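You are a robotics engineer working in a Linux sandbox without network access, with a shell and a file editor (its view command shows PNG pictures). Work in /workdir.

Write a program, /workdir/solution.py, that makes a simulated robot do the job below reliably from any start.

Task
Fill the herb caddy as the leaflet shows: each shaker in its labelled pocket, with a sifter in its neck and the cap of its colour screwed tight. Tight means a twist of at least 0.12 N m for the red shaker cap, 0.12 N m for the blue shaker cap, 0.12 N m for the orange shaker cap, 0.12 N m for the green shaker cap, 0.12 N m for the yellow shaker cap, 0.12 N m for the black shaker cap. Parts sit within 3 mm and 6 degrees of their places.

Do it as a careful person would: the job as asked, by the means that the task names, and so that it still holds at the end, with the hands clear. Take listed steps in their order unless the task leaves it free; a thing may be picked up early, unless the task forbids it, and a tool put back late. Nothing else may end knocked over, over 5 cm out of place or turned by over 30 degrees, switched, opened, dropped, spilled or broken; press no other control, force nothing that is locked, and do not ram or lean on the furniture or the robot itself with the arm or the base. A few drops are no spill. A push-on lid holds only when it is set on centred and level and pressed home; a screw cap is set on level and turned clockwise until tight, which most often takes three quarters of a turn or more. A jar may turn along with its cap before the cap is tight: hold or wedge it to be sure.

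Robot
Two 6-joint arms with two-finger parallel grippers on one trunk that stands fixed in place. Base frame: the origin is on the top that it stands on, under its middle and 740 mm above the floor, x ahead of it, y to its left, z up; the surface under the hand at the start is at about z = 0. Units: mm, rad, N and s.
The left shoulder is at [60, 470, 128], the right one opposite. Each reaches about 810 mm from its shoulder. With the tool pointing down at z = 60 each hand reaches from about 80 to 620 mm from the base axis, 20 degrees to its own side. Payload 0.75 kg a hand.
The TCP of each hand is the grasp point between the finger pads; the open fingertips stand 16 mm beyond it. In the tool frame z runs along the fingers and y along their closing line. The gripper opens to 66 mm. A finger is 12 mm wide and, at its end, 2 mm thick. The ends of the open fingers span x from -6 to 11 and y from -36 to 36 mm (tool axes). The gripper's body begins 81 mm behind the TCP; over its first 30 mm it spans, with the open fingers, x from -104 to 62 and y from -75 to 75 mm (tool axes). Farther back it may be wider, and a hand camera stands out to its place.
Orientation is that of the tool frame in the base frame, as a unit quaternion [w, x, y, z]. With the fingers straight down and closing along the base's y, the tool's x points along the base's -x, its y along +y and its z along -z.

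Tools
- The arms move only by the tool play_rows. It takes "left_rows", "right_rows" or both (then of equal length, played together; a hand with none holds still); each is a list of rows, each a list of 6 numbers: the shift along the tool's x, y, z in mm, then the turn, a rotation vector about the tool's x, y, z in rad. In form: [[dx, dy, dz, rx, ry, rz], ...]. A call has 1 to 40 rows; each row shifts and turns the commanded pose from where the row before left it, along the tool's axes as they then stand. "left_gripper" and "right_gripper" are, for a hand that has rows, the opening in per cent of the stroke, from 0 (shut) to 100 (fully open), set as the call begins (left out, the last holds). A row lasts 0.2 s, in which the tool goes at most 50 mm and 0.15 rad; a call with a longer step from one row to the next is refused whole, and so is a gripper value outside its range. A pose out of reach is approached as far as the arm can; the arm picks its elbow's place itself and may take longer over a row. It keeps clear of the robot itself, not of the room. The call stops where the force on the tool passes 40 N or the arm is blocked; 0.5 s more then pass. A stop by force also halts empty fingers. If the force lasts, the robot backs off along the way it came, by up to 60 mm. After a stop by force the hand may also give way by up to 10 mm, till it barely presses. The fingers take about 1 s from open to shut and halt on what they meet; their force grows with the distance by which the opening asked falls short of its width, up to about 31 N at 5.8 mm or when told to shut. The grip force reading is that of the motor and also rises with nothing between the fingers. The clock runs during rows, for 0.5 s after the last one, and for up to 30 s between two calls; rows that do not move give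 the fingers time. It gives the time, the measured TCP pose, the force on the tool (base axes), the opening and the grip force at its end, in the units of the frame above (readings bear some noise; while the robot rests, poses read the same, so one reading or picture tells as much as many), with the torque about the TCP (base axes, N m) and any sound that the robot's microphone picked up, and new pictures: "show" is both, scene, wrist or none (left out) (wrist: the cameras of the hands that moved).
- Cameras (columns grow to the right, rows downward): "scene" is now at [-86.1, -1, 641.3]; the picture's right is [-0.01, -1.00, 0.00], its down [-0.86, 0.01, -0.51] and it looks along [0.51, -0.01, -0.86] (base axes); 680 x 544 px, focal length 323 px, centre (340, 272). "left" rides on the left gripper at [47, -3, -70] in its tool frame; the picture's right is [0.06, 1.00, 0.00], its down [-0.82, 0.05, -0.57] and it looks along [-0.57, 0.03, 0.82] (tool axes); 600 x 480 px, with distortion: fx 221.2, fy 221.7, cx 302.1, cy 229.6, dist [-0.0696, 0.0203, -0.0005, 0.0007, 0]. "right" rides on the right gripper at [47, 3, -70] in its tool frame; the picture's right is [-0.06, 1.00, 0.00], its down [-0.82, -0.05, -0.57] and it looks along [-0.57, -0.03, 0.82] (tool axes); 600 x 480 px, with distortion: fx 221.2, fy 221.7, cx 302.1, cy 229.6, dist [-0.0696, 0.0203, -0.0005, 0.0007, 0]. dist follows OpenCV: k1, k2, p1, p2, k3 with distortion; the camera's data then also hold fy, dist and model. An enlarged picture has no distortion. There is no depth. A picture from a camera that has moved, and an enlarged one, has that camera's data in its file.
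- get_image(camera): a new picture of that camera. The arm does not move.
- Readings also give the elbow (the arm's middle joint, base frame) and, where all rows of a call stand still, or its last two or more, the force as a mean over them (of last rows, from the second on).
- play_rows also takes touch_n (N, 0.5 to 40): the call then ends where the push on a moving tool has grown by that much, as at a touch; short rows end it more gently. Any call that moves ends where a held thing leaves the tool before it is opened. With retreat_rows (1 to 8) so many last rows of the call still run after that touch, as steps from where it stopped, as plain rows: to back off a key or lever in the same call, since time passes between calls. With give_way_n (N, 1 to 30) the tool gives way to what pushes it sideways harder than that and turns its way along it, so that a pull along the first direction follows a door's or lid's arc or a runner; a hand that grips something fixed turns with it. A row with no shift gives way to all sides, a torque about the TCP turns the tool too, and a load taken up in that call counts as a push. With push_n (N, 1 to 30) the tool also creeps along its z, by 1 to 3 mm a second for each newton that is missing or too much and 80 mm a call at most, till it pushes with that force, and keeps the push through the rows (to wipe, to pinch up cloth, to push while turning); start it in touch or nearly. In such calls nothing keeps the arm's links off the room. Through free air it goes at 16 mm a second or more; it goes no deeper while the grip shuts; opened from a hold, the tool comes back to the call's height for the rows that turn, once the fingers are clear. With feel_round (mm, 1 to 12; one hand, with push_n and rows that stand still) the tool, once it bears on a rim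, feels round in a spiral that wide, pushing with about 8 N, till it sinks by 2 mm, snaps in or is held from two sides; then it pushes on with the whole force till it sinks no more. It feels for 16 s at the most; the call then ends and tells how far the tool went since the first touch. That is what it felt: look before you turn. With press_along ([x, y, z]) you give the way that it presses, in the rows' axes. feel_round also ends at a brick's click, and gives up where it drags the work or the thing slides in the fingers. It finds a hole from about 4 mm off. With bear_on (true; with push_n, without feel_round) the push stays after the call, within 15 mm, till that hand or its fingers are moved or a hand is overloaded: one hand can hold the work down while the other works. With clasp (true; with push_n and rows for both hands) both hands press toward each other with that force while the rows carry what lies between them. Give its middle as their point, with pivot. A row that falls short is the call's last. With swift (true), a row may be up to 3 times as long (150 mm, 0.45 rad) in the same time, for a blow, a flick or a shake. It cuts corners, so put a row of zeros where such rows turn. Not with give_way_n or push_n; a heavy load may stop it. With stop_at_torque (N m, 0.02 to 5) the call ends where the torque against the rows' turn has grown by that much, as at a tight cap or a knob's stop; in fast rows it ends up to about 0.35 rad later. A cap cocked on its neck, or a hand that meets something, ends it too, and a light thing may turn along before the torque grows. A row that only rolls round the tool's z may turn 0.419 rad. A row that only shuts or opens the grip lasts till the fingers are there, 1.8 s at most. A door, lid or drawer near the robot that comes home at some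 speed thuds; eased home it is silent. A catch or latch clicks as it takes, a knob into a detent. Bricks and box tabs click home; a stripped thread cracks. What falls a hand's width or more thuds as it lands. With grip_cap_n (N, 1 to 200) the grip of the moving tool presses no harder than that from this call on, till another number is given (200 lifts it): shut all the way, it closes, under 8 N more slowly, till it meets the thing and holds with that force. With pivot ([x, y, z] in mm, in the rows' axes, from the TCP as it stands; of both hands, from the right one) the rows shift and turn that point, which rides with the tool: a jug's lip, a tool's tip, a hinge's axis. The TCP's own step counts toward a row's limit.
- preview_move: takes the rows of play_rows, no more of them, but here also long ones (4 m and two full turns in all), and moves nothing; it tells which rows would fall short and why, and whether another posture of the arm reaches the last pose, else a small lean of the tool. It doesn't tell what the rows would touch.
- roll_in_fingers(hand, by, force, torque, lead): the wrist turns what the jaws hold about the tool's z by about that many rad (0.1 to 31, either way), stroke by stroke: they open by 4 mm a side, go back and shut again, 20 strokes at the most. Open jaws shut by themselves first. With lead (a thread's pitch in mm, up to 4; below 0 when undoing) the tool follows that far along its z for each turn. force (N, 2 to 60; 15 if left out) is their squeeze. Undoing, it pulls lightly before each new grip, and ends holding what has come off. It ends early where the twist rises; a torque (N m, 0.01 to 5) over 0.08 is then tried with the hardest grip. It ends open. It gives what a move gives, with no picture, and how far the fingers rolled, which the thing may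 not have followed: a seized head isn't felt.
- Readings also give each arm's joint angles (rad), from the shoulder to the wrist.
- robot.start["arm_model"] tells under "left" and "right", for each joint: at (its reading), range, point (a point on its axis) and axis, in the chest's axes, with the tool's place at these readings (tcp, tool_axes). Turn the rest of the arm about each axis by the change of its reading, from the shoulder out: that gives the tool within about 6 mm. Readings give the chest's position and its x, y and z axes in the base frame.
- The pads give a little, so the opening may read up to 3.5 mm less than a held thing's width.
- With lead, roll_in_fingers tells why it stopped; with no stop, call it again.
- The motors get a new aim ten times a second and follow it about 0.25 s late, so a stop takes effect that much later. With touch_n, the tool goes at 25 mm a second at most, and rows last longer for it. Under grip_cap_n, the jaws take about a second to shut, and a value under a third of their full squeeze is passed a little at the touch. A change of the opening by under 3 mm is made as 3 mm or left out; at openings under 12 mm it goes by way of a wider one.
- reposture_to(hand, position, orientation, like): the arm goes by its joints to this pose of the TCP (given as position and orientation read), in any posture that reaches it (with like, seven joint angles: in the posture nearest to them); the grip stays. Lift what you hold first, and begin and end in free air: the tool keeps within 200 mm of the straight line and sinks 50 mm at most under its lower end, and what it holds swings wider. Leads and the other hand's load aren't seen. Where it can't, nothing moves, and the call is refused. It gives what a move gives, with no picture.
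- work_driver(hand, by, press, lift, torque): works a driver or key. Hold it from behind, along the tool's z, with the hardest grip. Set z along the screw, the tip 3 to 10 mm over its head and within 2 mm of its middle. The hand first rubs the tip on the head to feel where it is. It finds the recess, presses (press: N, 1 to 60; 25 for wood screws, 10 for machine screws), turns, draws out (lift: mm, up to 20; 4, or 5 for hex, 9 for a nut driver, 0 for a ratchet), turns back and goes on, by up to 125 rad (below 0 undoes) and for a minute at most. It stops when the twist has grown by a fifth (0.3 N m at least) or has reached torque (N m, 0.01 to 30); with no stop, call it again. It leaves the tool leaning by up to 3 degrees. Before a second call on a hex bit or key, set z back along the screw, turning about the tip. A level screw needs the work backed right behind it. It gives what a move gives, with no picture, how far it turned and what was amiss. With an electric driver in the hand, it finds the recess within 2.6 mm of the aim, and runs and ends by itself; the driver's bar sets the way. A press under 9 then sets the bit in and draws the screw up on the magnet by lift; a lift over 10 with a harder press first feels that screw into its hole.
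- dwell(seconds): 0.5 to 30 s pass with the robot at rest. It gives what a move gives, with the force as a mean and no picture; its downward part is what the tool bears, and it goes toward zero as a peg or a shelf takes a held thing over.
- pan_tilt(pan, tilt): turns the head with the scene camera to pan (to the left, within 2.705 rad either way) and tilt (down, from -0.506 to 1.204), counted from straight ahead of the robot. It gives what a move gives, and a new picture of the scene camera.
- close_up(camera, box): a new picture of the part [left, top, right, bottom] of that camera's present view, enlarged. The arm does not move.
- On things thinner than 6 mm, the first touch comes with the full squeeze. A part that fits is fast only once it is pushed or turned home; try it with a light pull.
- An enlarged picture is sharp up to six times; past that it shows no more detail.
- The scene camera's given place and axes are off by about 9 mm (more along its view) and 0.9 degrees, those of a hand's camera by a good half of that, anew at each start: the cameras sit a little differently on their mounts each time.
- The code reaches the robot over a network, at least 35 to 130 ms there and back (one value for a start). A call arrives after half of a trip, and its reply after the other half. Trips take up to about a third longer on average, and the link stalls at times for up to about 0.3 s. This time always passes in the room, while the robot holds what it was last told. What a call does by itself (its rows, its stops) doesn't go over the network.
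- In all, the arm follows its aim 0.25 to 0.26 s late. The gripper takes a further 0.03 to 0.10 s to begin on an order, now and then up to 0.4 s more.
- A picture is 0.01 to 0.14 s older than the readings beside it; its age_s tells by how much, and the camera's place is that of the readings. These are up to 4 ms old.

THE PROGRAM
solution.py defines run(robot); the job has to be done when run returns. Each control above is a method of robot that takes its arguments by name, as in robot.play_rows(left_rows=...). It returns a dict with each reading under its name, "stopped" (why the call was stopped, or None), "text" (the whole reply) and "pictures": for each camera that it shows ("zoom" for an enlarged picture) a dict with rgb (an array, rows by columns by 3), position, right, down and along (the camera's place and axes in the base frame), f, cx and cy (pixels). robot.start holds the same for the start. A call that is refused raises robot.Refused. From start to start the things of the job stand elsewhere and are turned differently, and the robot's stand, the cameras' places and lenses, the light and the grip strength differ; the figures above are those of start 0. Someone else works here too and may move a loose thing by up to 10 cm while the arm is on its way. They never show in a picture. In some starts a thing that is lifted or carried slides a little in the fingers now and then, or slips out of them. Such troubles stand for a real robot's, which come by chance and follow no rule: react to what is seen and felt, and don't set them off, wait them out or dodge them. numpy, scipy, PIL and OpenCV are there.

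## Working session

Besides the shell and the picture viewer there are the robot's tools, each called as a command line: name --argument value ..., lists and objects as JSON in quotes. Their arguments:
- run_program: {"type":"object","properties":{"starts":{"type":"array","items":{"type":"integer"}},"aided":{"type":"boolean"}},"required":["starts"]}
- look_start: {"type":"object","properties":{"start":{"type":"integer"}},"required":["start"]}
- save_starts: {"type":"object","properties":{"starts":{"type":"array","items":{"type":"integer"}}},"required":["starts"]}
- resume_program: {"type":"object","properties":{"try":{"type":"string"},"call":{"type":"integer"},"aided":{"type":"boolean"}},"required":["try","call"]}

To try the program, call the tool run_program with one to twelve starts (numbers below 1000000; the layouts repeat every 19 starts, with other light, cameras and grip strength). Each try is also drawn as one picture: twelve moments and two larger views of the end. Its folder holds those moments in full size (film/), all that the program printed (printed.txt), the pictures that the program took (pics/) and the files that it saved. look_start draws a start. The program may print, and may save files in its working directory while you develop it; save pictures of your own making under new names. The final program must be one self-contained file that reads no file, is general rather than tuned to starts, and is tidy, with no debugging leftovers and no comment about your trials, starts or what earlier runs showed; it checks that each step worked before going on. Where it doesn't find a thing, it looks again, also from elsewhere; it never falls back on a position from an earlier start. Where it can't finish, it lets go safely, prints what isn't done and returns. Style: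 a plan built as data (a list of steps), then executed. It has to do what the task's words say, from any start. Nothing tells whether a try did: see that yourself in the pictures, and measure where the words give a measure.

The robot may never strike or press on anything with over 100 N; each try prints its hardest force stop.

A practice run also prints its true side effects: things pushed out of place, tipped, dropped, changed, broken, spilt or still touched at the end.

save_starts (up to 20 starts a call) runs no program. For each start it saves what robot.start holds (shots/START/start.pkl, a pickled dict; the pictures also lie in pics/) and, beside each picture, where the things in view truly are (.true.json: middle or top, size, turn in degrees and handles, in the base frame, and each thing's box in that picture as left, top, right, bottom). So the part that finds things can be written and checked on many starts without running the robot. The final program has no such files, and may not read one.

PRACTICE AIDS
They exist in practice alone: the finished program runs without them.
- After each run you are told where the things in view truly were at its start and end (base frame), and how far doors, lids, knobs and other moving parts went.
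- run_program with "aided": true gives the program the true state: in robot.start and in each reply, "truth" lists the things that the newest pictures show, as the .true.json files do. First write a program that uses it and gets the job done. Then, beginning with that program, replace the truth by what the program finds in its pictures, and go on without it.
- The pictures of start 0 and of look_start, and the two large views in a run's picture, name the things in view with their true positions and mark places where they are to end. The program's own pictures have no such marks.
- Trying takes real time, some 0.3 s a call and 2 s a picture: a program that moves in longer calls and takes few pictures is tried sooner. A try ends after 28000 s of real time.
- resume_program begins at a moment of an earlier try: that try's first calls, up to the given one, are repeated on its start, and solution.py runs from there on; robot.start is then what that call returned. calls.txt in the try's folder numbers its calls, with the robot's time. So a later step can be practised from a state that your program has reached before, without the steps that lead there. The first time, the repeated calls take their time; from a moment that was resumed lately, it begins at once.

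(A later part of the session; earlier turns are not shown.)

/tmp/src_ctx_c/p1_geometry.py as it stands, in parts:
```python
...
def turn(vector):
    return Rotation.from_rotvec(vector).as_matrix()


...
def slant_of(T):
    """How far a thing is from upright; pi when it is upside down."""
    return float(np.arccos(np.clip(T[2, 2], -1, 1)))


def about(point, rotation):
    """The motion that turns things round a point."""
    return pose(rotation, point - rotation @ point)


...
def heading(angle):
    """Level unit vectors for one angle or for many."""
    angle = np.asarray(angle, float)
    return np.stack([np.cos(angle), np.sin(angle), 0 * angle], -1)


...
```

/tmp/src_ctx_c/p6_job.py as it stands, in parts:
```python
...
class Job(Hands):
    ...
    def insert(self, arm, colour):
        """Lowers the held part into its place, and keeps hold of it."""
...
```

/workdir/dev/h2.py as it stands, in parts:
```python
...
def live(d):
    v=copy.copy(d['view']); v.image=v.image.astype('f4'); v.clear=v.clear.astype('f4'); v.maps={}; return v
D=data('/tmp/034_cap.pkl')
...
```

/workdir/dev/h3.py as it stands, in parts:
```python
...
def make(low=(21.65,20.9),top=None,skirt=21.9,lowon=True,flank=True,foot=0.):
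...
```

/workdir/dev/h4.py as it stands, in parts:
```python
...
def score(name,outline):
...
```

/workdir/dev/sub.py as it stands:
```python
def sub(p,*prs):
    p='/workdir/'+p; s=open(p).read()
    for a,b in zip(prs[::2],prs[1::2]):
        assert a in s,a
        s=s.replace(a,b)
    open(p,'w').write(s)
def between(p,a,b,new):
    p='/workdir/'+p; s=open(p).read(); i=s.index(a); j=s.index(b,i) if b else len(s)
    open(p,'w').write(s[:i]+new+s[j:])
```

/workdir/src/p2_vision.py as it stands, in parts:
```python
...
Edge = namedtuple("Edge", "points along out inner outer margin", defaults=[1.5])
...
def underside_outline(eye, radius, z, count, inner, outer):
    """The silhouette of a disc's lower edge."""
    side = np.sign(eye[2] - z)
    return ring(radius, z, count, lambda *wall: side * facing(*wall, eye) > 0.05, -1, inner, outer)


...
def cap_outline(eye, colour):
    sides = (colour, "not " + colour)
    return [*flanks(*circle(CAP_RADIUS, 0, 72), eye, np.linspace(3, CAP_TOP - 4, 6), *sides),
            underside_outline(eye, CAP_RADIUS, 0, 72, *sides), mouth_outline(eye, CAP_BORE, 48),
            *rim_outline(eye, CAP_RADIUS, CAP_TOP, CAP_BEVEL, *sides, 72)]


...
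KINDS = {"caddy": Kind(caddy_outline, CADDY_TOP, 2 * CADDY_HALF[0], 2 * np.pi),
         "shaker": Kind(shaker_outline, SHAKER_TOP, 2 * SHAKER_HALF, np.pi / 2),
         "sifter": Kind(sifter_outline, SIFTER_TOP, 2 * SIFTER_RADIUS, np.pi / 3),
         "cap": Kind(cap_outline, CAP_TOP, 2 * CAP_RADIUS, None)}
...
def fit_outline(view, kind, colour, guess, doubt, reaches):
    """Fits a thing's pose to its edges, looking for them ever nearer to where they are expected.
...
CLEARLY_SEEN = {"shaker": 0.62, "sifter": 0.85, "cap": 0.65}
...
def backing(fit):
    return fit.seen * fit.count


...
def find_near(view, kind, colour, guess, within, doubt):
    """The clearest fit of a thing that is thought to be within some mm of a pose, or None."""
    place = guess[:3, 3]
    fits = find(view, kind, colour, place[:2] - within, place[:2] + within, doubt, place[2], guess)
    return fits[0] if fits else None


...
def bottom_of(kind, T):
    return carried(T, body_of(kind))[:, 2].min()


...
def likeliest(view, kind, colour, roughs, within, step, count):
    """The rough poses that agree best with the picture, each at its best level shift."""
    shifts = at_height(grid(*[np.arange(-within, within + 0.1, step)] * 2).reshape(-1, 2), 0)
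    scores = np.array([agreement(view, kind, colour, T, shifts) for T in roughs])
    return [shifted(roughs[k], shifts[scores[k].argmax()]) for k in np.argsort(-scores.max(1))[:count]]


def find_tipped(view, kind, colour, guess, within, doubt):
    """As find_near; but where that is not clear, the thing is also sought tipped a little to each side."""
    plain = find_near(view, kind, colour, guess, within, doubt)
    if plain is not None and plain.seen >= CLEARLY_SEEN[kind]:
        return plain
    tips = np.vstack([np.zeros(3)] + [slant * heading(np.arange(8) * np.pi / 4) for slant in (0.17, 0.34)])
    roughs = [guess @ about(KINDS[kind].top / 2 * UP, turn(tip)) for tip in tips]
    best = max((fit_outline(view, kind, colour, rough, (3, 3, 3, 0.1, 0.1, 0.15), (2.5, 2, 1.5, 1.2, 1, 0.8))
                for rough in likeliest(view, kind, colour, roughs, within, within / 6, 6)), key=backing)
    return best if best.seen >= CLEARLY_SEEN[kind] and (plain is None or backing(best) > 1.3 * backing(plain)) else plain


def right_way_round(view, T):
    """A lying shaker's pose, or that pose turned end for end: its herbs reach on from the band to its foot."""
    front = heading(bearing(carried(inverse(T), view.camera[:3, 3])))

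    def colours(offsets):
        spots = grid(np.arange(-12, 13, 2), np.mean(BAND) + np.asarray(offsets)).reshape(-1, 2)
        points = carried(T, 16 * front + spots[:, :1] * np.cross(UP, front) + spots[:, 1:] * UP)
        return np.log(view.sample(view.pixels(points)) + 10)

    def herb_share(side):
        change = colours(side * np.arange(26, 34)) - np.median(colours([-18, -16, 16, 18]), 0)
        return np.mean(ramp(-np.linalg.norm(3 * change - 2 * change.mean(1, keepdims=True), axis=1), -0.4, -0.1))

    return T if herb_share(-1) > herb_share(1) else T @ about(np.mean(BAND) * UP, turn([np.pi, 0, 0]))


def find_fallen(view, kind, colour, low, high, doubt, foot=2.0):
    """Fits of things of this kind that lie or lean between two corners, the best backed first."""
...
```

```bash
cd /workdir && cat src/p6_job.py; cat dev/head.py; cat dev/full.py; cat dev/sum.sh dev/sub.py
```

```text
# ------------------------------------------------------------------ the job

# Each part's way in: how far above its place the last look is taken and the rim is met, and how far
# past its place it is pressed.
Entry = namedtuple("Entry", "view rim press")
ENTRIES = {"shaker": Entry(40.0, CADDY_TOP - POCKET_FLOOR, 3.0), "sifter": Entry(32.0, SHAKER_TOP - NECK, 4.0),
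           "cap": Entry(35.0, SIFTER_TOP, 4.0)}
EASY_REACH, WORKING_REACH, LONGEST_SLIDE = 549.0, 557.0, 42.0
# Twists as the wrist reads them, its own friction included; 0.12 N m is asked for.
FIRM, TIGHT = 0.18, 0.3
# How far the wrist rolls, and how far a tight cap is turned back to square its shaker in the pocket.
WRIST_STOP, POCKET_PLAY = 2.85, 0.125


class Job(Hands):
    """The steps of the plan; each can be called again after a trouble."""

    def __init__(self, robot):
        super().__init__(robot)
        self.slid = np.zeros(3)
        self.doubted = None
        self.tight = set()

    def reach_to(self, places):
        """How far the nearer arm has to reach to each place."""
        return np.min([arm.chain.radius(places) for arm in self.arms], 0)

    # -- the caddy

    def best_slide(self):
        """The shift over bare table that brings the caddy's open pockets within easy reach."""
        pockets = np.array([self.pocket(colour)[:3, 3] for colour in POCKETS if colour not in self.tight])
        ring = grid(*[np.linspace(-half - 7, half + 7, 25) for half in CADDY_HALF])
        ring = carried(self.caddy, at_height(np.vstack([ring[0], ring[-1], ring[:, 0], ring[:, -1]]), 0))
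        eye = self.overview.camera[:3, 3]

        def cost(shift):
            swept = np.vstack([ring + shift, ring + shift / 2])
            swept = swept[np.minimum(self.caddy_gap(swept), self.caddy_gap(swept + (eye - swept) * CADDY_TOP / eye[2])) > 4]
            blocked = shift.any() and not self.bare(swept).all()
            return 10 * max(self.reach_to(pockets + shift).max() - EASY_REACH, 0) + np.linalg.norm(shift) + 1e4 * blocked

        shifts = at_height(grid(np.arange(-42, 1, 3), np.arange(-42, 43, 3)).reshape(-1, 2), 0)
        return min((shift for shift in shifts if np.linalg.norm(self.slid + shift) <= LONGEST_SLIDE), key=cost)

    def draw_caddy_near(self):
        """Slides the caddy a little, if a pocket is beyond both arms' reach, by a wall or a shaker in it."""
        if all(self.reach_to(self.pocket(colour)[:3, 3]) < WORKING_REACH for colour in POCKETS if colour not in self.tight):
            return
        shift = self.best_slide()
        if np.linalg.norm(shift) < 5:
            return
        if ("shaker", "red") in self.seated:
            handle = standing((*POCKETS["red"], POCKET_FLOOR + GRASPS["shaker"].height))
        else:
            handle = standing((*np.mean([POCKETS["red"], POCKETS["black"]], 0), CADDY_TOP - 13 + TIP))
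        arm = self.use(self.nearer_arm(carried(self.caddy, handle[:3, 3])))
        own = min((0, np.pi), key=lambda own: abs(arm.chain.roll_for(self.caddy[:3, 3], yaw_of(self.caddy) + own)))
        handle = handle @ pointing_down(3 * heading(own), own)
        for height in (SAFE_HEIGHT + 20, handle[2, 3] + 30):
            arm.travel(raised(self.caddy @ handle, height), SAFE_HEIGHT, 56)
            self.check_caddy(arm)
        arm.move(self.caddy @ handle, speed=12)
        arm.grip(0)
        if not 33 < arm.opening < 46:
            raise Trouble("the fingers did not close on the caddy")
        before, tool = self.caddy, arm.tool
        lead = shift
        for _ in range(5):
            arm.move(shifted(tool, lead), speed=5, free=False)
            left = shift - at_height(arm.tool[:3, 3] - tool[:3, 3], 0)
            if left @ shift < 2.5 * np.linalg.norm(shift):
                break
            lead = lead + 0.7 * left
        self.caddy = shifted(before, at_height(arm.tool[:3, 3] - tool[:3, 3], 0))
        self.slid += at_height(self.caddy[:3, 3] - before[:3, 3], 0)
        self.let_go(arm)
        self.check_caddy(arm)

    # -- bringing a part

    def locate(self, kind, colour):
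        """The loose things that can serve as this part; looks again, then from the hands, if there is none."""
        colour = None if kind == "sifter" else colour
        for look in (list, self.survey, self.search):
            look()
            things = [thing for thing in self.loose if thing[:2] == (kind, colour)]
            if things:
                return things
        raise Trouble(f"no {kind} is to be found")

    def fetch(self, kind, colour):
        """Takes a part into a hand that reaches its pocket, by way of the table if it lies too far off."""
        self.draw_caddy_near()
        pocket = self.pocket(colour)[:3, 3]
        able = [arm for arm in self.arms if arm.chain.radius(pocket) < WORKING_REACH] or [self.nearer_arm(pocket)]

        def taker(thing):
            arms = [arm for arm in able if arm.chain.radius(place_of(thing)) < PICKING_REACH]
            return min(arms or self.arms, key=lambda arm: arm.chain.radius(place_of(thing)))

        holder = next((arm for arm in self.arms if arm.held), None)
        if holder is None:
            things = self.locate(kind, colour)
            takers = [taker(thing) for thing in things]
            thing = min(things, key=lambda thing: (taker(thing) not in able, -takers.count(taker(thing)),
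                                                   apart(place_of(thing), pocket)))
            holder = taker(thing)
            self.pick(holder, thing)
        for _ in range(3):
            if holder in able and not askew(holder.held):
                return self.use(holder)
            thing = self.set_down(holder, self.arms)
            holder = taker(thing)
            self.pick(holder, thing)
        raise Trouble(f"the {kind} cannot be brought to its place")

    # -- putting it in

    def seat_for(self, kind, colour):
        if kind == "shaker":
            return self.pocket(colour)
        return standing(carried(self.caddy @ self.seated["shaker", colour], NECK * UP))

    def check_shaker(self, arm, colour):
        """Measures where a shaker stands in its pocket, if enough of it shows."""
        shaker = self.caddy @ self.seated["shaker", colour]
        view = self.towards(arm, arm.look(carried(shaker, 1.2 * body_of("shaker"))), shaker[:3, 3])
        fit = find_near(view, "shaker", colour, shaker, 2, IN_POCKET)
        if fit is not None:
            seat = inverse(self.caddy) @ fit.pose
            self.seated["shaker", colour] = standing(at_height(seat[:3, 3], POCKET_FLOOR), yaw_of(seat))

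    def insert(self, arm, colour):
        """Lowers the held part into its place, and keeps hold of it."""
        kind = arm.held.kind
        place = self.seat_for(kind, colour)
        yaw = self.carry(arm, place, ENTRIES[kind].view, place[:3, 3] - self.caddy[:3, 3])
        for attempt in range(4):
            self.check_caddy(arm)
            if kind != "shaker":
                self.check_shaker(arm, colour)
            if not self.check_held(arm) or askew(arm.held):
                raise Trouble(f"the {kind} does not sit well in the fingers")
            place = self.seat_for(kind, colour)
            if self.lower(arm, place, self.wind_up(arm) if kind == "cap" else yaw, feel=attempt > 0):
                self.seated[kind, colour] = inverse(self.caddy) @ standing(place[:3, 3], yaw_of(arm.tool @ arm.held.pose))
                return
            arm.relax()
            arm.move(raised(arm.tool, self.holding(arm, place, yaw, ENTRIES[kind].view)[2, 3]), speed=10, free=False)
            arm.move(self.holding(arm, place, yaw, ENTRIES[kind].view))
        raise Trouble(f"the {kind} does not go in")

    def lower(self, arm, place, yaw, feel):
        """Centres the held part over the rim and lets it in, if need be by feeling round; True if it is home."""
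        entry, foot = ENTRIES[arm.held.kind], arm.held.pose[:3, 3]

        def below(height):
            here = (arm.tool @ arm.held.pose)[:3, 3]
            return here[2] < place[2, 3] + height and apart(here, place[:3, 3]) < 4

        hover = self.holding(arm, place, yaw, entry.rim + 4)
        arm.move(hover, speed=10)
        arm.settle(hover, foot, level=0.6)
        arm.settle(self.holding(arm, place, yaw, entry.rim - 7), foot, tries=1, free=False)
        if feel and not below(entry.rim - 3):
            arm.let_feel(arm.rows([STILL] * 3, push_n=10, feel_round=3))
            arm.relax()
        if not below(entry.rim - 3):
            return False
        arm.move(self.holding(arm, place, yaw, -entry.press), speed=6, free=False)
        if arm.held.kind != "shaker":
            self.check_held(arm)
        return below(3.5)

    def confirm(self, arm, kind, colour):
        """Looks whether a part that has been let go sits in its place; missed there twice, it counts as loose."""
        seen = self.fit_caddy(arm, arm.look(), on_table(self.caddy), NEAR_BY)
        self.caddy = self.caddy if seen is None else seen
        place = self.caddy @ self.seated[kind, colour]
        try:
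            seen = self.sight(arm, Thing(kind, colour, place), 10, STANDING if kind == "shaker" else LYING).pose
            if apart(seen[:3, 3], place[:3, 3]) > 4 or seen[2, 3] > place[2, 3] + 3.5:
                raise Trouble(f"the {kind} does not sit in its place")
        except Trouble:
            if self.doubted == (kind, colour):
                del self.seated[kind, colour]
                self.tight.discard(colour)
            self.doubted = (kind, colour) if (kind, colour) in self.seated else None
            self.seek_caddy(arm)
            raise
        return seen

    def put_in(self, kind, colour):
        if (kind, colour) not in self.seated:
            arm = self.fetch(kind, colour)
            self.insert(arm, colour)
            self.let_go(arm)
        else:
            arm = self.hover_over(colour)
        self.confirm(arm, kind, colour)

    def hover_over(self, colour):
        pocket = self.pocket(colour)[:3, 3]
        arm = self.use(self.nearer_arm(pocket))
        roll = np.clip(arm.chain.roll_for(pocket, bearing(pocket - self.caddy[:3, 3])), -FULL_ROLL, FULL_ROLL)
        yaw = bearing(pocket - arm.chain.shoulder) + roll
        arm.travel(pointing_down(at_height(pocket, SAFE_HEIGHT), yaw), SAFE_HEIGHT, STROKE)
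        return arm

    # -- screwing a cap

    def wind_up(self, arm):
        """Rolls the free hand back as far as it goes; gives its heading."""
        arm.roll(-FULL_ROLL - arm.wrist, 0.35)
        return yaw_of(arm.tool)

    def nip_up(self, arm):
        """Turns on in small steps, reading the twist at rest; True once it is well over what is asked."""
        firm = 0
        for step in range(16):
            if arm.wrist > WRIST_STOP + 0.06 or step > 5 and not firm:
                break
            arm.roll(0.025, 0.025)
            firm += arm.twist > FIRM
            if firm >= (2 if arm.twist > TIGHT else 8):
                return True
        return False

    def twist(self, arm, colour):
        """Turns a gripped cap until it is tight or the wrist can go no farther, and lets go of it."""
        for _ in range(5):
            if arm.wrist > WRIST_STOP - 0.05 or not fingers_on(arm, "cap"):
                break
            arm.roll(min(3.8, WRIST_STOP - arm.wrist), 0.1, THREAD_PITCH, stop_at_torque=0.1)
            if (arm.reply["stopped"] or arm.twist > FIRM) and self.nip_up(arm):
                self.tight.add(colour)
                arm.roll(-POCKET_PLAY, 0.05)
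                break
        self.let_go(arm)

    def screw_on(self, colour):
        if ("cap", colour) not in self.seated:
            arm = self.fetch("cap", colour)
            self.insert(arm, colour)
            arm.held = None
            self.twist(arm, colour)
        else:
            arm = self.hover_over(colour)
        for _ in range(4):
            seen = self.confirm(arm, "cap", colour)
            if colour in self.tight:
                return
            self.close_on(arm, Thing("cap", colour, standing(seen[:3, 3])), self.wind_up(arm))
            self.twist(arm, colour)
        raise Trouble("the cap does not get tight")

    # -- troubles and the end

    def recover(self, afresh):
        """Frees the hands and looks at everything anew; a thing still held is set down only to start afresh."""
        for arm in self.arms:
            if arm.held and fingers_on(arm, arm.held.kind):
                arm.move(raised(arm.tool, SAFE_HEIGHT - TIP + arm.load[:, 2].max()), speed=20, free=False)
            else:
                self.let_go(arm)
        self.survey()
        if afresh:
            self.clear_hands()

    def clear_hands(self):
        """Leaves both hands empty and clear of the work."""
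        for arm in self.arms:
            if arm.held:
                self.set_down(arm, [arm])
            self.park(arm)


ORDER = ("orange", "red", "green", "blue", "black", "yellow")
Step = namedtuple("Step", "words action arguments")
PLAN = ([Step("find the caddy and its parts", Job.survey, ())]
        + [Step(f"calibrate the {side} arm", Job.calibrate, (side,)) for side in ("right", "left")]
        + [Step("look for any part that the head did not find", Job.search, ())]
        + [Step(f"stand the {colour} shaker in its pocket", Job.put_in, ("shaker", colour)) for colour in ORDER]
        + [Step(f"put a sifter in the {colour} shaker", Job.put_in, ("sifter", colour)) for colour in ORDER]
        + [Step(f"screw the {colour} cap tight", Job.screw_on, (colour,)) for colour in ORDER]
        + [Step("clear the hands", Job.clear_hands, ())])
ATTEMPTS = 7


def carry_out(job, step):
    """Tries a step, again after each trouble; True once it has worked."""
    for attempt in range(ATTEMPTS):
        try:
            if attempt:
                job.recover(afresh=attempt > 1)
            step.action(job, *step.arguments)
            return True
        except (Trouble, job.robot.Refused) as trouble:
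            print(f"{step.words}: {trouble}")
    return False


def run(robot):
    job = Job(robot)
    for number, step in enumerate(PLAN):
        if not carry_out(job, step):
            carry_out(job, PLAN[-1])
            print("Not done: " + "; ".join(step.words for step in PLAN[number:-1]))
            return
    print("The caddy is filled.")
# ---- dev only
import sys, pickle, time as _time
np.set_printoptions(precision=1, suppress=True, linewidth=200)
class Rec:
    def __init__(s, robot):
        s._r=robot; s.start=robot.start; s.Refused=robot.Refused; s.n=0; s.truth=robot.start.get('truth'); s.t=0; s.log=open('moves.txt','w',buffering=1); s.jl=open('joints.pkl','wb')
    def __getattr__(s,name):
        f=getattr(s._r,name)
        def g(**k):
            if s.n>1800: raise SystemExit('call cap')
            r=f(**k); s.n+=1
            if name in('get_image','close_up') and k['camera']!='scene' and s.n<40:
                print('keys',[a for a in r if 'joint' in a],file=s.log)
            if r.get('truth'):
                s.truth=r['truth']
            s.t=r.get('time',s.t)
            side=k.get('hand') or ('left' if 'left_rows' in k else 'right' if 'right_rows' in k else None)
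            if side and name!='preview_move':
                rows=k.get(side+'_rows',[]); o={a:b for a,b in k.items() if not a.endswith('_rows') and a not in('hand','position','orientation','like')}
                snd=[(a,b) for a,b in r.items() if 'sound' in a or 'heard' in a]
                print(s.n,s.t,name[:4],side,len(rows),o,r[side+'_position'],'q7',r[side+'_joint angles'][6],'F',r[side+'_wrist_force'],'Mz',r[side+'_moment'][2],'op',r[side+'_opening'],r[side+'_grasp_force'],r['stopped'] or '',snd or '',file=s.log)
                if 'feel_round' in k: print('    FEEL',s.n,[l for l in r['text'].split('\n') if 'touch' in l or 'felt' in l][:1])
                if r['stopped'] and 'stop_at_torque' not in k or snd: print('    !!',s.n,r['stopped'],snd)
            return r
        return g
def tr(robot,name): return [t for t in (robot.truth or []) if name in t['name']]
def deg(a): return np.round(np.degrees(a),2)
def ps(T): return '%s y%.1f t%.1f'%(T[:3,3],np.degrees(yaw_of(T)),np.degrees(tilt_of(T)))
def err(a,T): return np.round(way_between(T,a.tool)*[1,1,1,57.3,57.3,57.3],1)
def dump_state(b,name,step=None):
    robot=ROBOT
    d={k:v for k,v in b.__dict__.items() if k not in('robot','arms','loose','overview')}; d['mistaken']=[tuple(t) for t in d['mistaken']]; d['bumps']=[tuple(t) for t in d['bumps']]
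    d=dict(own=d,step=step,call=robot.n+robot.base,start={k:v for k,v in robot.start0.items() if k!='truth'},loose=[tuple(t) for t in b.loose],overview=b.overview and {**b.overview.__dict__,'maps':{},'image':b.overview.image.astype('f2')},
           arms=[dict(errors=a.chain.errors,aim=a.aim,lag=a.lag,lost=a.lost,held=a.held and tuple(a.held),gains=a.gains,joints=a.joints,opening=a.opening) for a in b.arms])
    pickle.dump(d,open(name+'.pkl','wb'))
def load_state(robot,path):
    d=pickle.load(open(path,'rb')); robot.start=robot.start0=d['start']; b=Job(robot); robot.base=d.get('call',0)
    b.__dict__.update(d.get('own') or {k:d[k] for k in('levelling','caddy','seated')}); b.loose=[Thing(*t) for t in d['loose']]; b.mistaken=[Thing(*t) for t in b.mistaken]; b.bumps=[Post(*t) for t in b.bumps]
    b.overview=View.__new__(View); b.overview.__dict__.update(d['overview']); b.overview.image=b.overview.image.astype('f4')
    for a,x in zip(b.arms,d['arms']):
        a.chain.errors=x.pop('errors'); h=x.pop('held'); a.__dict__.update(x); a.held=h and Thing(*h)
    return b,d.get('step')
def _save_fit(view,kind,colour,guess,within,doubt,f):
    pickle.dump(dict(kind=kind,colour=colour,guess=guess,within=within,doubt=doubt,fit=f and tuple(f),view={**view.__dict__,'maps':{},'image':view.image.clip(0,255).astype('u1'),'clear':view.clear.astype('u1')}),open('fit_%04d_%s.pkl'%(ROBOT.n,kind),'wb'))
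def _wrap():
    global find_near
    inner=find_near
    def find_near(view,kind,colour,guess,within,doubt):
        f=inner(view,kind,colour,guess,within,doubt)
        if kind!='caddy' or f is None:
            print('      see',kind,colour,'w%d'%within,'NONE' if f is None else '%s s%.2f n%d'%(way_between(guess,f.pose)*[1,1,1,57.3,57.3,57.3],f.seen,f.count),'#%d'%ROBOT.n)
            if f is None or f.seen<.62 or np.linalg.norm(way_between(guess,f.pose)[:3])>(3 if within<10 else 12): _save_fit(view,kind,colour,guess,within,doubt,f)
        return f
    def trace_(cls,name,after=None):
        fn=getattr(cls,name)
        def w(self,*a,**k):
            n=ROBOT.n; old=copy.copy(self.__dict__); r=fn(self,*a,**k)
            print('   ',name,after(self,old,r,*a) if after else '','#%d-%d'%(n,ROBOT.n)); return r
        setattr(cls,name,w)
    trace_(Bench,'check_caddy',lambda s,o,r,a:way_between(o['caddy'],s.caddy)[[0,1,2,5]]*[1,1,1,57.3])
    trace_(Bench,'seek_caddy',lambda s,o,r,a:ps(s.caddy))
    trace_(Bench,'check_held',lambda s,o,r,a:ps(a.held.pose)+' p%.0f'%np.degrees(pitch_of(a.held.pose)))
    trace_(Bench,'search',lambda s,o,r:s.missing())
    trace_(Bench,'survey',lambda s,o,r:(s.missing(),[(t.kind,t.colour,str(place_of(t)),round(np.degrees(slant_of(t.pose)))) for t in s.loose if slant_of(t.pose)>.04]))
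    trace_(Bench,'examine',lambda s,o,r,a,t:(str(place_of(r[0])),'slant %.0f'%np.degrees(slant_of(r[0].pose))))
    trace_(Hands,'turning_place',lambda s,o,r,a:r)
    trace_(Hands,'touch_down',lambda s,o,r,a,t:(str(place_of(r)),'slant %.0f'%np.degrees(slant_of(r.pose)),'pitch %.0f'%np.degrees(pitch_of(a.held.pose)),str(err(a,t))))
    trace_(Hands,'pick',lambda s,o,r,a,t:(a.side,t.kind,t.colour,ps(t.pose),a.opening))
    trace_(Hands,'set_down',lambda s,o,r,*a:ps(r.pose))
    trace_(Job,'best_slide',lambda s,o,r:(r,s.reach_to(np.array([s.pocket(c)[:3,3] for c in POCKETS])).max(),s.reach_to(np.array([s.pocket(c)[:3,3]+r for c in POCKETS])).max()))
    trace_(Job,'lower',lambda s,o,r,a,p,y:(r,str(way_between(p,a.tool@a.held.pose)[:5]*[1,1,1,57,57]),'r%.0f'%a.chain.radius(p[:3,3])))
    trace_(Job,'twist',lambda s,o,r,a,c:('TIGHT' if c in s.tight else 'loose','%.2f'%a.wrist))
    trace_(Job,'confirm',lambda s,o,r,a,k,c:ps(inverse(s.pocket(c))@r))
_wrap()
def _wrap2():
    inner=Arm.rows
    def rows(self,rows,opening=None,**o):
        before=self.joints.copy(); r=inner(self,rows,opening,**o); s=self.side
        pickle.dump(dict(n=ROBOT.n,side=s,aim=self.aim.copy(),before=before,joints=self.joints.copy(),lag=self.lag.copy(),lost=self.lost,held=self.held and self.held.kind,rows=len(rows),o=o,stopped=r['stopped'],
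            F=r[s+'_wrist_force'],M=r[s+'_moment'],J=self.chain.forward(self.joints)[1],T=self.chain.forward(self.joints)[0],raw=np.array(r[s+'_joint angles'])[JOINTS],read=read_pose(r,s),Traw=self.chain.forward(np.array(r[s+'_joint angles'])[JOINTS])[0],elbow=r[s+'_elbow']),ROBOT.jl); ROBOT.jl.flush()
        return r
    Arm.rows=rows
_wrap2()
def begin(robot):
    global ROBOT
    ROBOT=Rec(robot); ROBOT.start0=ROBOT.start; ROBOT.base=0; sys.stdout=open('out.txt','w',buffering=1); return ROBOT
def go(job,first=0,last=99):
    t0=_time.time()
    for i,step in list(enumerate(PLAN))[first:last]:
        print('STEP',i,step.words,'call',ROBOT.n+ROBOT.base,'t',ROBOT.t,'real %.0f'%(_time.time()-t0))
        if i: dump_state(job,'state_%02d'%i,i)
        if not carry_out(job,step):
            print('FAILED',step.words); carry_out(job,PLAN[-1]); return
        if i==0: print('  caddy',ps(job.caddy),'loose',len(job.loose))
    dump_state(job,'state_end',i+1); print('DONE call',ROBOT.n+ROBOT.base,'t',ROBOT.t,'real %.0f'%(_time.time()-t0))
def run(robot):
    robot=begin(robot); go(Job(robot))
#!/bin/bash
# short account of each try of a run
for d in /workdir/runs/$1_*; do echo "== ${d##*/}"; grep -v '^    \|^STEP\|^  caddy' $d/out.txt | cut -c1-170 | uniq -c | sed 's/^ *1 //' ; grep '!!' $d/out.txt | cut -c1-${2:-130} | head -12; done
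def sub(p,*prs):
    p='/workdir/'+p; s=open(p).read()
    for a,b in zip(prs[::2],prs[1::2]):
        assert a in s,a
        s=s.replace(a,b)
    open(p,'w').write(s)
def between(p,a,b,new):
    p='/workdir/'+p; s=open(p).read(); i=s.index(a); j=s.index(b,i) if b else len(s)
    open(p,'w').write(s[:i]+new+s[j:])
```

```bash
cd /workdir && sed -n 210,228p src/p2_vision.py; cat dev/h3.py dev/h4.py dev/h2.py; cat dev/build.sh
```

```text
    points, out = circle(radius, z, count)
    picked = seen(points, out)
    return Edge(points[picked], np.cross(UP, out[picked]), out[picked] + rise * UP, inner, outer)


def rim_outline(eye, radius, top, bevel, inner, outer, count):
    """A disc's bevelled rim: its silhouette, and the bevel's lower edge where the wall faces the eye."""
    if eye[2] < top:
        return [ring(radius - bevel / 2, top - bevel / 4, count, lambda *wall: facing(*wall, eye) > 0.05, 1, inner, outer)]
    rim, out = circle(radius, top - bevel, count)
    near = facing(rim, out, eye)
    rim += np.where(facing(rim, out + UP, eye)[:, None] < 0, bevel * (UP - out), 0)
    return [Edge(points[seen], np.cross(UP, out[seen]), way[seen], inner, beyond) for points, seen, way, beyond
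            in ((rim, near < 0, out, outer), (rim - bevel / 6 * out, near > 0.08, out - UP, "any"))]


def underside_outline(eye, radius, z, count, inner, outer):
    """The silhouette of a disc's lower edge."""
    side = np.sign(eye[2] - z)
from h2 import *
import h2
def make(low=(21.65,20.9),top=None,skirt=21.9,lowon=True,flank=True,foot=0.):
    def outline(eye,colour):
        sides=(colour,'not '+colour)
        E=[*(flanks(*circle(skirt,0,72),eye,np.linspace(3,CAP_TOP-4,6),*sides) if flank else []),underside_outline(eye,skirt,foot,72,*sides),mouth_outline(eye,CAP_BORE,48)]
        R=rim_outline(eye,CAP_RADIUS,CAP_TOP,CAP_BEVEL,*sides,72)
        if eye[2]<CAP_TOP: return E+R
        E.append(R[0]); near=lambda *w:facing(*w,eye)>.08
        if lowon: E.append(ring(*low,72,near,-1,colour,'any'))
        if top: E.append(ring(top,CAP_TOP,72,near,0,colour,'any'))
        return E
    return outline
def residuals():
    # signed offsets (mm) of strong edges across the bevel, from silhouette-only fits
    ol.KINDS['cap']=ol.KINDS['cap']._replace(outline=make(lowon=False))
    prof=[];S=np.arange(-4,4.01,.125)
    for d in D:
        if d['type'] not in('sight',) or d['colour']=='black': continue
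        v=live(d); f=ol.find_near(v,'cap',d['colour'],d['guess'],8,STANDING)
        if f is None or f.seen<.8: continue
        eye=carried(inverse(f.pose),v.camera[:3,3]); p,out=circle(20.4,CAP_TOP,144); k=facing(p,out,eye)>.2
        if k.sum()<5: continue
        way=(out[k]-UP)
        c=v.sample(v.pixels(carried(f.pose,p[k][:,None]+S[None,:,None]*way[:,None])))
        g=np.linalg.norm(np.gradient(c,axis=1),axis=2).mean(0); prof.append(g/g.max())
    for s,g in zip(S,np.mean(prof,0)):
        if -1.5<s<3: print('%.2f %s'%(s,'#'*int(g*60)))
if __name__=='__main__': residuals()
from h3 import *
from multiprocessing import Pool
I=[i for i,d in enumerate(D) if d['type'] in('sight','held','confirm')]
def score(name,outline):
    ol.KINDS['cap']=ol.KINDS['cap']._replace(outline=outline)
    with Pool(2) as p: R=dict(zip(I,p.map(job,I)))
    s=name
    for typ in('sight','held','confirm'):
        J=[i for i in I if D[i]['type']==typ and R[i]]; P=lambda x,q:np.percentile(x,q).round(2)
        toward=[np.degrees(R[i][1].pose[:3,2]@heading(bearing(D[i]['view'].camera[:3,3]-R[i][1].pose[:3,3]))) for i in J]
        s+=' | %d s%s tw%s sh%s'%(len(J),P([R[i][0].seen for i in J],(5,50)),P(toward,(10,50,90)),P([np.linalg.norm(R[i][2][:3,3]-R[i][3][:3,3]) for i in J],(50,90)))
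        if typ=='sight': s+=' z%s'%P([R[i][2][2,3] for i in J],(10,75))
    print(s,flush=True)
if __name__=='__main__':
    score('now ',make())
    score('sil ',make(lowon=False))
    score('low2',make(low=(21.9,20.7)))
    score('top ',make(lowon=False,top=20.7))
    score('both',make(low=(21.9,20.7),top=20.7))
    score('bo s',make(low=(21.7,20.8),top=20.5,skirt=21.5))
from ol import *
import ol
def data(f): 
    D=pickle.load(open(f,'rb'))
    for d in D:
        v=View.__new__(View); v.__dict__.update(d['view']); d['view']=v
    return D
def live(d):
    v=copy.copy(d['view']); v.image=v.image.astype('f4'); v.clear=v.clear.astype('f4'); v.maps={}; return v
D=data('/tmp/034_cap.pkl')
def job(i):
    d=D[i]; v=live(d); G=d['guess']; typ=d['type']
    if typ=='held':
        seat=inverse(d['tool'])@G; G=d['tool']@pose(DOWN,seat[:3,3]*[1,0,1])
    f=ol.find_near(v,'cap',d['colour'],G,8,IN_HAND if typ=='held' else STANDING)
    if f is None: return None
    g=fit_outline(v,'cap',d['colour'],f.pose,(8,8,8,.2,.2,.2),(1.5,1.2,1,.8))
    base=d['tool']@pose(DOWN) if typ=='held' else np.eye(4)
    return f,g,inverse(base)@f.pose,inverse(base)@g.pose
def report(show=None):
    from multiprocessing import Pool
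    R=Pool(2).map(job,range(len(D)))
    for typ in('examine','sight','held','confirm'):
        for blk in(0,1):
            I=[i for i,d in enumerate(D) if d['type']==typ and (d['colour']=='black')==blk]; J=[i for i in I if R[i]]
            P=lambda x,q=(5,25,50,75,95):np.percentile(x,q).round(2)
            print(typ,'black' if blk else '',len(J),'/',len(I),'seen',P([R[i][0].seen for i in J],(0,10,50)),'free: tilt',P([np.degrees(slant_of(R[i][3])) for i in J],(50,75,95)),'shift',P([np.linalg.norm(R[i][2][:3,3]-R[i][3][:3,3]) for i in J],(50,75,95)),'z',P([R[i][3][2,3] for i in J],(5,50,95)),*(['y',P([R[i][2][1,3] for i in J],(5,50,95))] if typ=='held' else []))
    if show:
        I=sorted([i for i,d in enumerate(D) if d['type']==show and R[i]],key=lambda i:R[i][0].seen)[:12]
        mont([overlay(live(D[i]),[('cap',D[i]['colour'],R[i][0].pose)],crop=1.15) for i in I],cols=4,w=480,labels=['%s %.2f'%(D[i]['name'],R[i][0].seen) for i in I])
    return R
if __name__=='__main__': report(*sys.argv[1:])
#!/bin/bash
cd /workdir
python3 - "$@" <<'P'
import sys,glob
parts=[open(f).read().strip('\n') for f in sorted(glob.glob('src/p*.py'))]
if len(sys.argv)>1: parts+=[open('dev/head.py').read()]+[open(f).read() for f in sys.argv[1:]]
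open('solution.py','w').write('\n\n\n'.join(parts)+'\n')
P
python3 -m py_compile solution.py && wc -l solution.py
```

```bash
cd /workdir && dev/sum.sh 034 2>/dev/null | cut -c1-150 | head -120
```

```text
== 034_start100
screw the orange cap tight: the cap does not sit well in the fingers
screw the black cap tight: the cap does not sit in its place
DONE call 839 t 1334.9 real 1958
    !! 86 stopped in row 3 (right hand): it sank and bears again, or is held from two sides; the commanded pose is now the measure
    !! 138 stopped in row 3 (left hand): it sank and bears again, or is held from two sides; the commanded pose is now the measure
    !! 487 stopped in row 3 (right hand): it sank and bears again, or is held from two sides; the commanded pose is now the measur
== 034_start101
screw the red cap tight: something is in the way to the cap
      2 screw the green cap tight: the cap does not sit well in the fingers
screw the black cap tight: the cap does not sit in its place
DONE call 1029 t 1665.4 real 2429
    !! 91 stopped in row 3 (right hand): it sank and bears again, or is held from two sides; the commanded pose is now the measure
    !! 288 stopped in row 3 (right hand): it sank and bears again, or is held from two sides; the commanded pose is now the measur
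    !! 673 stopped in row 3 (right hand): it sank and bears again, or is held from two sides; the commanded pose is now the measur
    !! 797 stopped in row 3 (right hand): it sank and bears again, or is held from two sides; the commanded pose is now the measur
== 034_start102
      4 screw the black cap tight: the cap is not where it was
screw the black cap tight: no cap is to be found
screw the black cap tight: the cap is not where it was
screw the black cap tight: something is in the way to the cap
FAILED screw the black cap tight
== 034_start103
put a sifter in the yellow shaker: the sifter is not where it was
DONE call 723 t 1181.0 real 1789
== 034_start104
      2 put a sifter in the orange shaker: the sifter is not where it was
      3 put a sifter in the orange shaker: the sifter does not go in
      2 put a sifter in the orange shaker: the sifter is not where it was
FAILED put a sifter in the orange shaker
    !! 79 stopped in row 3 (right hand): it sank and bears again, or is held from two sides; the commanded pose is now the measure
== 034_start105
stand the red shaker in its pocket: the shaker is not where it was
== 034_start106
stand the yellow shaker in its pocket: the shaker is not where it was
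    !! 85 stopped in row 3 (right hand): it sank and bears again, or is held from two sides; the commanded pose is now the measure
    !! 141 stopped in row 3 (left hand): it sank and bears again, or is held from two sides; the commanded pose is now the measure
== 034_start107
screw the yellow cap tight: the cap does not sit well in the fingers
DONE call 797 t 1297.3 real 1972
    !! 608 stopped in row 3 (right hand): it sank and bears again, or is held from two sides; the commanded pose is now the measur
== 034_start108
      7 calibrate the left arm: the left hand does not see the caddy where it was
FAILED calibrate the left arm
== 034_start109
      4 put a sifter in the black shaker: the sifter is not where it was
      3 put a sifter in the black shaker: the sifter does not go in
FAILED put a sifter in the black shaker
    !! 679 stopped in row 3 (left hand): the force on the tool passed its limit at 44 N (the readings are from after the stop); th
== 034_start110
screw the black cap tight: the cap does not sit in its place
DONE call 788 t 1319.9 real 1892
== 034_start111
      2 stand the blue shaker in its pocket: the shaker is not where it was
    !! 114 stopped in row 3 (left hand): it sank and bears again, or is held from two sides; the commanded pose is now the measure
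    !! 229 stopped in row 3 (left hand): it sank and bears again, or is held from two sides; the commanded pose is now the measure
```

```bash
cd /workdir/dev && cat > h5.py <<'E'
from h4 import *
if __name__=='__main__':
    score('a ',make(low=(21.65,20.9),skirt=21.65,foot=.7))
    score('b ',make(low=(21.9,20.9),skirt=21.65,foot=.7))
    score('c ',make(low=(21.9,20.9),skirt=21.9,foot=.7))
    score('d ',make(low=(21.9,20.8),skirt=21.9,foot=1.0))
E
time python3 h5.py
```

```text
a  | 56 s[0.71 0.87] tw[0.58 0.9  1.54] sh[0.63 2.17] z[0.82 4.98] | 115 s[0.62 0.79] tw[-1.77  0.51  3.22] sh[0.59 2.69] | 67 s[0.69 0.85] tw[0.37 0.79 1.69] sh[0.7  2.54]
b  | 56 s[0.77 0.88] tw[-0.05  0.29  0.99] sh[0.51 1.61] z[1.14 5.06] | 115 s[0.63 0.78] tw[-1.83  0.13  3.09] sh[0.75 2.24] | 67 s[0.7  0.86] tw[-0.3   0.29  0.93] sh[0.56 1.97]
c  | 56 s[0.75 0.88] tw[0.18 0.62 1.17] sh[0.25 0.91] z[0.44 4.72] | 115 s[0.62 0.79] tw[-1.72  0.17  3.29] sh[0.65 2.44] | 68 s[0.7  0.85] tw[0.05 0.5  1.34] sh[0.43 1.98]
d  | 56 s[0.77 0.89] tw[-0.08  0.43  1.09] sh[0.27 0.81] z[0.51 4.7 ] | 115 s[0.62 0.79] tw[-1.62  0.27  2.98] sh[0.66 2.64] | 68 s[0.69 0.86] tw[-0.02  0.46  1.26] sh[0.56 2.29]
real	0m33.929s
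user	1m2.835s
sys	0m3.196s
```

```bash
cd /workdir && cp -r src /tmp/src_ctx_d && cat > /tmp/ed1.py <<'E'
import sys; sys.path.insert(0,'/workdir/dev')
from sub import *
sub('src/p2_vision.py',
'''    return [Edge(points[seen], np.cross(UP, out[seen]), way[seen], inner, beyond) for points, seen, way, beyond
            in ((rim, near < 0, out, outer), (rim - bevel / 6 * out, near > 0.08, out - UP, "any"))]
''','''    return [Edge(rim[seen], np.cross(UP, out[seen]), way[seen], inner, beyond)
            for seen, way, beyond in ((near < 0, out, outer), (near > 0.08, out - UP, "any"))]
''',
'underside_outline(eye, CAP_RADIUS, 0, 72, *sides)','underside_outline(eye, CAP_RADIUS, 0.9, 72, *sides)')
between('src/p2_vision.py','def find_tipped','def right_way_round','''def find_tipped(view, kind, colour, guess, within, doubt):
    """As find_near; but where that is not clear, the thing is sought more closely, a disc also tipped to each side."""
    plain = find_near(view, kind, colour, guess, within, doubt)
    if plain is not None and plain.seen >= CLEARLY_SEEN[kind]:
        return plain
    roughs = [guess]
    if kind != "shaker":
        tips = np.vstack([slant * heading(np.arange(8) * np.pi / 4) for slant in (0.17, 0.34, 0.51)])
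        roughs += [guess @ about(KINDS[kind].top / 2 * UP, turn(tip)) for tip in tips]
        doubt = (3, 3, 3, 0.1, 0.1, 0.15)
    fits = [fit_outline(view, kind, colour, rough, doubt, (2.5, 2, 1.5, 1.2, 1, 0.8))
            for rough in likeliest(view, kind, colour, roughs, within, min(within / 6, 2), 8)]
    best = max(fits, key=backing)
    better = plain is None or backing(best) > 1.3 * backing(plain)
    return best if best.seen >= CLEARLY_SEEN[kind] and best.count >= 30 and better else plain


''')
E
python3 /tmp/ed1.py && cat dev/ol.py | head -40; cat dev/g6.py; cat dev/h1.py
```

```text
import sys,glob,json,pickle,time; sys.path.insert(0,'/workdir/dev')
from PIL import Image
from mont import mont
import os
for f in sorted(glob.glob('/workdir/src/p*.py')): exec(compile(open(f).read(),f,'exec'))
np.set_printoptions(precision=2, suppress=True, linewidth=170)
def load(f):
    d=json.load(open(f[:-4]+'.json')); d['rgb']=np.array(Image.open(f).convert('RGB')); return d
def overlay(view,items,zoom=1,crop=None,reach=1.0):
    im=np.clip(view.image*(0.6+0.4*view.clear[...,None]),0,255).astype('u1')
    o=np.zeros(2)
    if crop is not None:
        pts=np.vstack([view.pixels(carried(T,body_of(k))) for k,c,T in items]); m=(pts.min(0)+pts.max(0))/2; h=max(np.ptp(pts[:,0])/2,np.ptp(pts[:,1])/1.6)*crop
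        o=m-[h,h*.8]; zoom=340/h
        im=cv2.warpAffine(im,np.array([[zoom,0,-o[0]*zoom],[0,zoom,-o[1]*zoom]]),(680,544),flags=cv2.INTER_CUBIC)
    for k,c,T in items:
        for e in KINDS[k].outline(carried(inverse(T),view.camera[:3,3]),c):
            if not len(e.points): continue
            tg,n,found,vis,sc=trace(view,T,e,reach); here=view.pixels(carried(T,e.points))
            for a,b,f,v in zip(here,tg,found,vis):
                good=f and np.linalg.norm(a-b)<max(.9,.45*sc[0])
                cv2.circle(im,tuple(np.round((a-o)*zoom).astype(int).tolist()),2 if crop else 1,(0,255,255) if good else (255,0,255) if v else (90,90,255),-1)
    return im
def views(f):
    L=pickle.load(open(f,'rb'))
    for d in L:
        v=View.__new__(View); v.__dict__.update(d['view']); v.image=v.image.astype('f4'); v.clear=v.clear.astype('f4'); d['view']=v
    return L
from fv import *
def job(f):
    d=fit(f); t0=time.time(); a=(d['view'],d['kind'],d['colour'],d['guess'],d['within'],d['doubt'])
    if d['within'] in(2,50): return None
    p=find_near(*a); q=find_tipped(*a)
    sh=lambda x:'NONE' if x is None else '%s s%.2f n%d'%((way_between(d['guess'],x.pose)*[1,1,1,57.3,57.3,57.3]).round(1),x.seen,x.count)
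    same=(p is None and q is None) or (p is not None and p.seen==q.seen)
    return '%s %s w%d %s %s %.1fs'%(f[14:-4],d['colour'],d['within'],sh(p),'' if same else '-> '+sh(q),time.time()-t0),(None if same else overlay(d['view'],[(d['kind'],d['colour'],q.pose)]))
if __name__=='__main__':
    from multiprocessing import Pool
    R=[r for r in Pool(2).map(job,sorted(f for p in sys.argv[1:] for f in glob.glob(p))) if r]
    for r in R: print(r[0])
    R=[r for r in R if r[1] is not None]
    if R: mont([r[1] for r in R],cols=4,w=450,labels=[r[0][:22] for r in R])
# dataset of close-ups from a dev run's log
from jl import *
import re
def pictures(d):
    fs=sorted(glob.glob(d+'/pics/*.png'),key=lambda f:int(f.split('/')[-1].split('_')[0]))[3:]
    return dict(zip([int(l.split()[0]) for l in open(d+'/calls.txt') if 'close_up' in l or 'get_image' in l],fs))
def build(d,kind):
    P=pictures(d); L=jlog(d); lines=open(d+'/out.txt').read().split('\n'); out=[]; b=None; place=None
    for i,l in enumerate(lines):
        if l.startswith('STEP'):
            k=int(l.split()[1]); f=d+'/state_%02d.pkl'%k
            if k>3 and os.path.exists(f) and os.path.getsize(f)>1e5: b=offline(f)
        m=re.match(r'      see %s (\w+) w(\d+) (.*) #(\d+)'%kind,l)
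        if not m or b is None or 'NONE' in l or m[2]=='2': continue
        n=int(m[4]); colour=None if kind=='sifter' else m[1]; nxt=lines[i+1].strip(); num=lambda s:np.array(re.search(r'\[([^\]]*)\]',s)[1].split(),float)
        x=L[max(k for k in L if k<n)]; a=[a for a in b.arms if a.side==x['side']][0]; a.joints=x['joints'].copy()
        pic=load(P[n]); full=[f for k,f in P.items() if k<n and f.endswith(a.side+'.png')][-3:]
        for f in full:
            g=balance_of(load(f)['rgb']); a.gains=a.gains if g is None else g
        a.opening=[float(re.search(r'op ([\d.]+)',q)[1]) for q in open(d+'/moves.txt') if q.split()[0].isdigit() and int(q.split()[0])<n and ' '+a.side in q][-1]
        a.robot.close_up=lambda **k:{'pictures':{'zoom':pic}}
        v=a.look(np.zeros((2,3)))
        if nxt.startswith('examine'): place=num(nxt); typ='examine'; T=standing(at_height(place,2))
        elif nxt.startswith('check_held'):
            typ='held'; p=np.radians(float(re.search(r' p(-?\d+)',nxt)[1])); T=a.tool@pose(turn([0,-p,0])@DOWN,num(nxt))
        elif nxt.startswith('confirm'): typ='confirm'; T=b.pocket(m[1])@standing(num(nxt))
        elif nxt.startswith('pick') : typ='sight'; T=standing(at_height(place,2))
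        else: continue
        out.append(dict(name='%s:%d'%(d[-3:],n),type=typ,kind=kind,colour=colour,guess=T,tool=a.tool,view={**v.__dict__,'maps':{},'image':v.image.astype('f2'),'clear':v.clear.astype('u1')}))
    return out
if __name__=='__main__':
    D=[x for d in sorted(glob.glob('runs/%s_*'%sys.argv[1])) for x in build(d,sys.argv[2])]
    pickle.dump(D,open('/tmp/%s_%s.pkl'%tuple(sys.argv[1:3]),'wb')); print(len(D),[(t,sum(x['type']==t for x in D)) for t in('examine','sight','held','confirm')])
```

```bash
cd /workdir/dev && cat > h6.py <<'E'
from h2 import *
from multiprocessing import Pool
def job(i):
    d=D[i]; v=live(d); G=d['guess']; c=d['colour']; p=G[:3,3]
    f=find_near(v,'cap',c,G,20,STANDING); g=find_tipped(v,'cap',c,G,20,STANDING)
    o=find_fallen(v,'cap',c,p[:2]-30,p[:2]+30,FALLEN,2.0)
    s=lambda x:'None' if x is None else 's%.2f b%.0f sl%.0f z%.1f'%(x.seen,backing(x),np.degrees(slant_of(x.pose)),bottom_of('cap',x.pose))
    inv=[x for x in o if slant_of(x.pose)>1]
    flag=f is None or f is not None and (g.seen!=f.seen or o and backing(o[0])>1.1*backing(f))
    return flag,'%s %s | %s | %s | %s | %s'%(d['name'],c,s(f),'=' if f and g.seen==f.seen else s(g),s(o[0] if o else None),s(inv[0] if inv else None))
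if __name__=='__main__':
    R=Pool(2).map(job,[i for i,d in enumerate(D) if d['type']=='examine'])
    print(len(R))
    for f,s in R:
        if f or 'black' in s: print(int(bool(f)),s)
E
time python3 h6.py
```

```text
58
1 100:405 orange | s0.80 b57 sl0 z4.9 | = | s0.91 b73 sl15 z-1.9 | None
1 100:524 red | s0.83 b61 sl0 z4.3 | = | s0.91 b72 sl2 z5.5 | None
1 100:591 green | s0.82 b59 sl0 z1.2 | = | s1.00 b70 sl6 z-2.1 | None
1 100:641 blue | s0.45 b18 sl0 z4.5 | s1.00 b68 sl6 z2.7 | s0.91 b71 sl2 z5.9 | None
0 100:705 black | s0.93 b82 sl0 z5.1 | = | s0.94 b83 sl0 z5.3 | None
1 100:789 yellow | s0.85 b66 sl0 z2.3 | = | s0.88 b73 sl16 z-4.1 | None
1 101:627 green | s0.81 b63 sl0 z4.5 | = | s0.87 b72 sl0 z6.2 | None
0 101:885 black | s0.88 b74 sl0 z5.9 | = | s0.88 b74 sl0 z5.9 | None
0 101:902 black | s0.88 b67 sl0 z3.3 | = | s1.00 b72 sl20 z-1.6 | None
1 102:411 orange | s0.82 b60 sl0 z6.4 | = | s1.00 b70 sl8 z5.2 | None
1 102:518 green | s0.81 b63 sl0 z5.8 | = | s0.86 b70 sl1 z5.6 | None
0 102:616 black | s0.89 b75 sl0 z6.0 | = | s0.94 b82 sl2 z8.0 | None
0 102:631 black | s0.89 b73 sl0 z0.2 | = | s0.96 b78 sl16 z-7.1 | None
1 102:825 black | None | None | None | None
1 103:396 orange | s0.60 b33 sl0 z0.5 | s0.94 b61 sl9 z0.4 | s0.98 b79 sl17 z-3.2 | None
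0 103:610 black | s1.00 b92 sl0 z4.2 | = | s1.00 b92 sl1 z5.0 | s0.63 b46 sl162 z1.6
0 103:625 black | s0.81 b63 sl0 z2.3 | = | s0.82 b63 sl1 z5.3 | None
1 107:412 orange | s0.81 b60 sl0 z5.1 | = | s1.00 b71 sl21 z-1.6 | None
1 107:580 blue | s0.81 b60 sl0 z1.4 | = | s1.00 b72 sl22 z-7.6 | None
0 107:644 black | s1.00 b91 sl0 z5.0 | = | s0.99 b87 sl1 z9.7 | s0.61 b47 sl178 z4.2
1 110:373 orange | s0.82 b63 sl0 z5.0 | = | s0.95 b73 sl17 z-2.9 | None
1 110:454 red | s0.87 b71 sl0 z1.6 | = | s0.99 b85 sl16 z1.7 | None
1 110:517 green | s0.80 b60 sl0 z2.3 | = | s1.00 b72 sl0 z1.2 | None
1 110:596 blue | s0.80 b60 sl0 z2.1 | = | s1.00 b73 sl5 z1.8 | None
0 110:645 black | s0.99 b90 sl0 z4.4 | = | s0.99 b91 sl1 z4.5 | s0.61 b47 sl177 z3.9
1 110:728 yellow | s0.82 b62 sl0 z4.2 | = | s0.90 b74 sl16 z-3.6 | None
real	2m31.220s
user	4m35.443s
sys	0m0.906s
```

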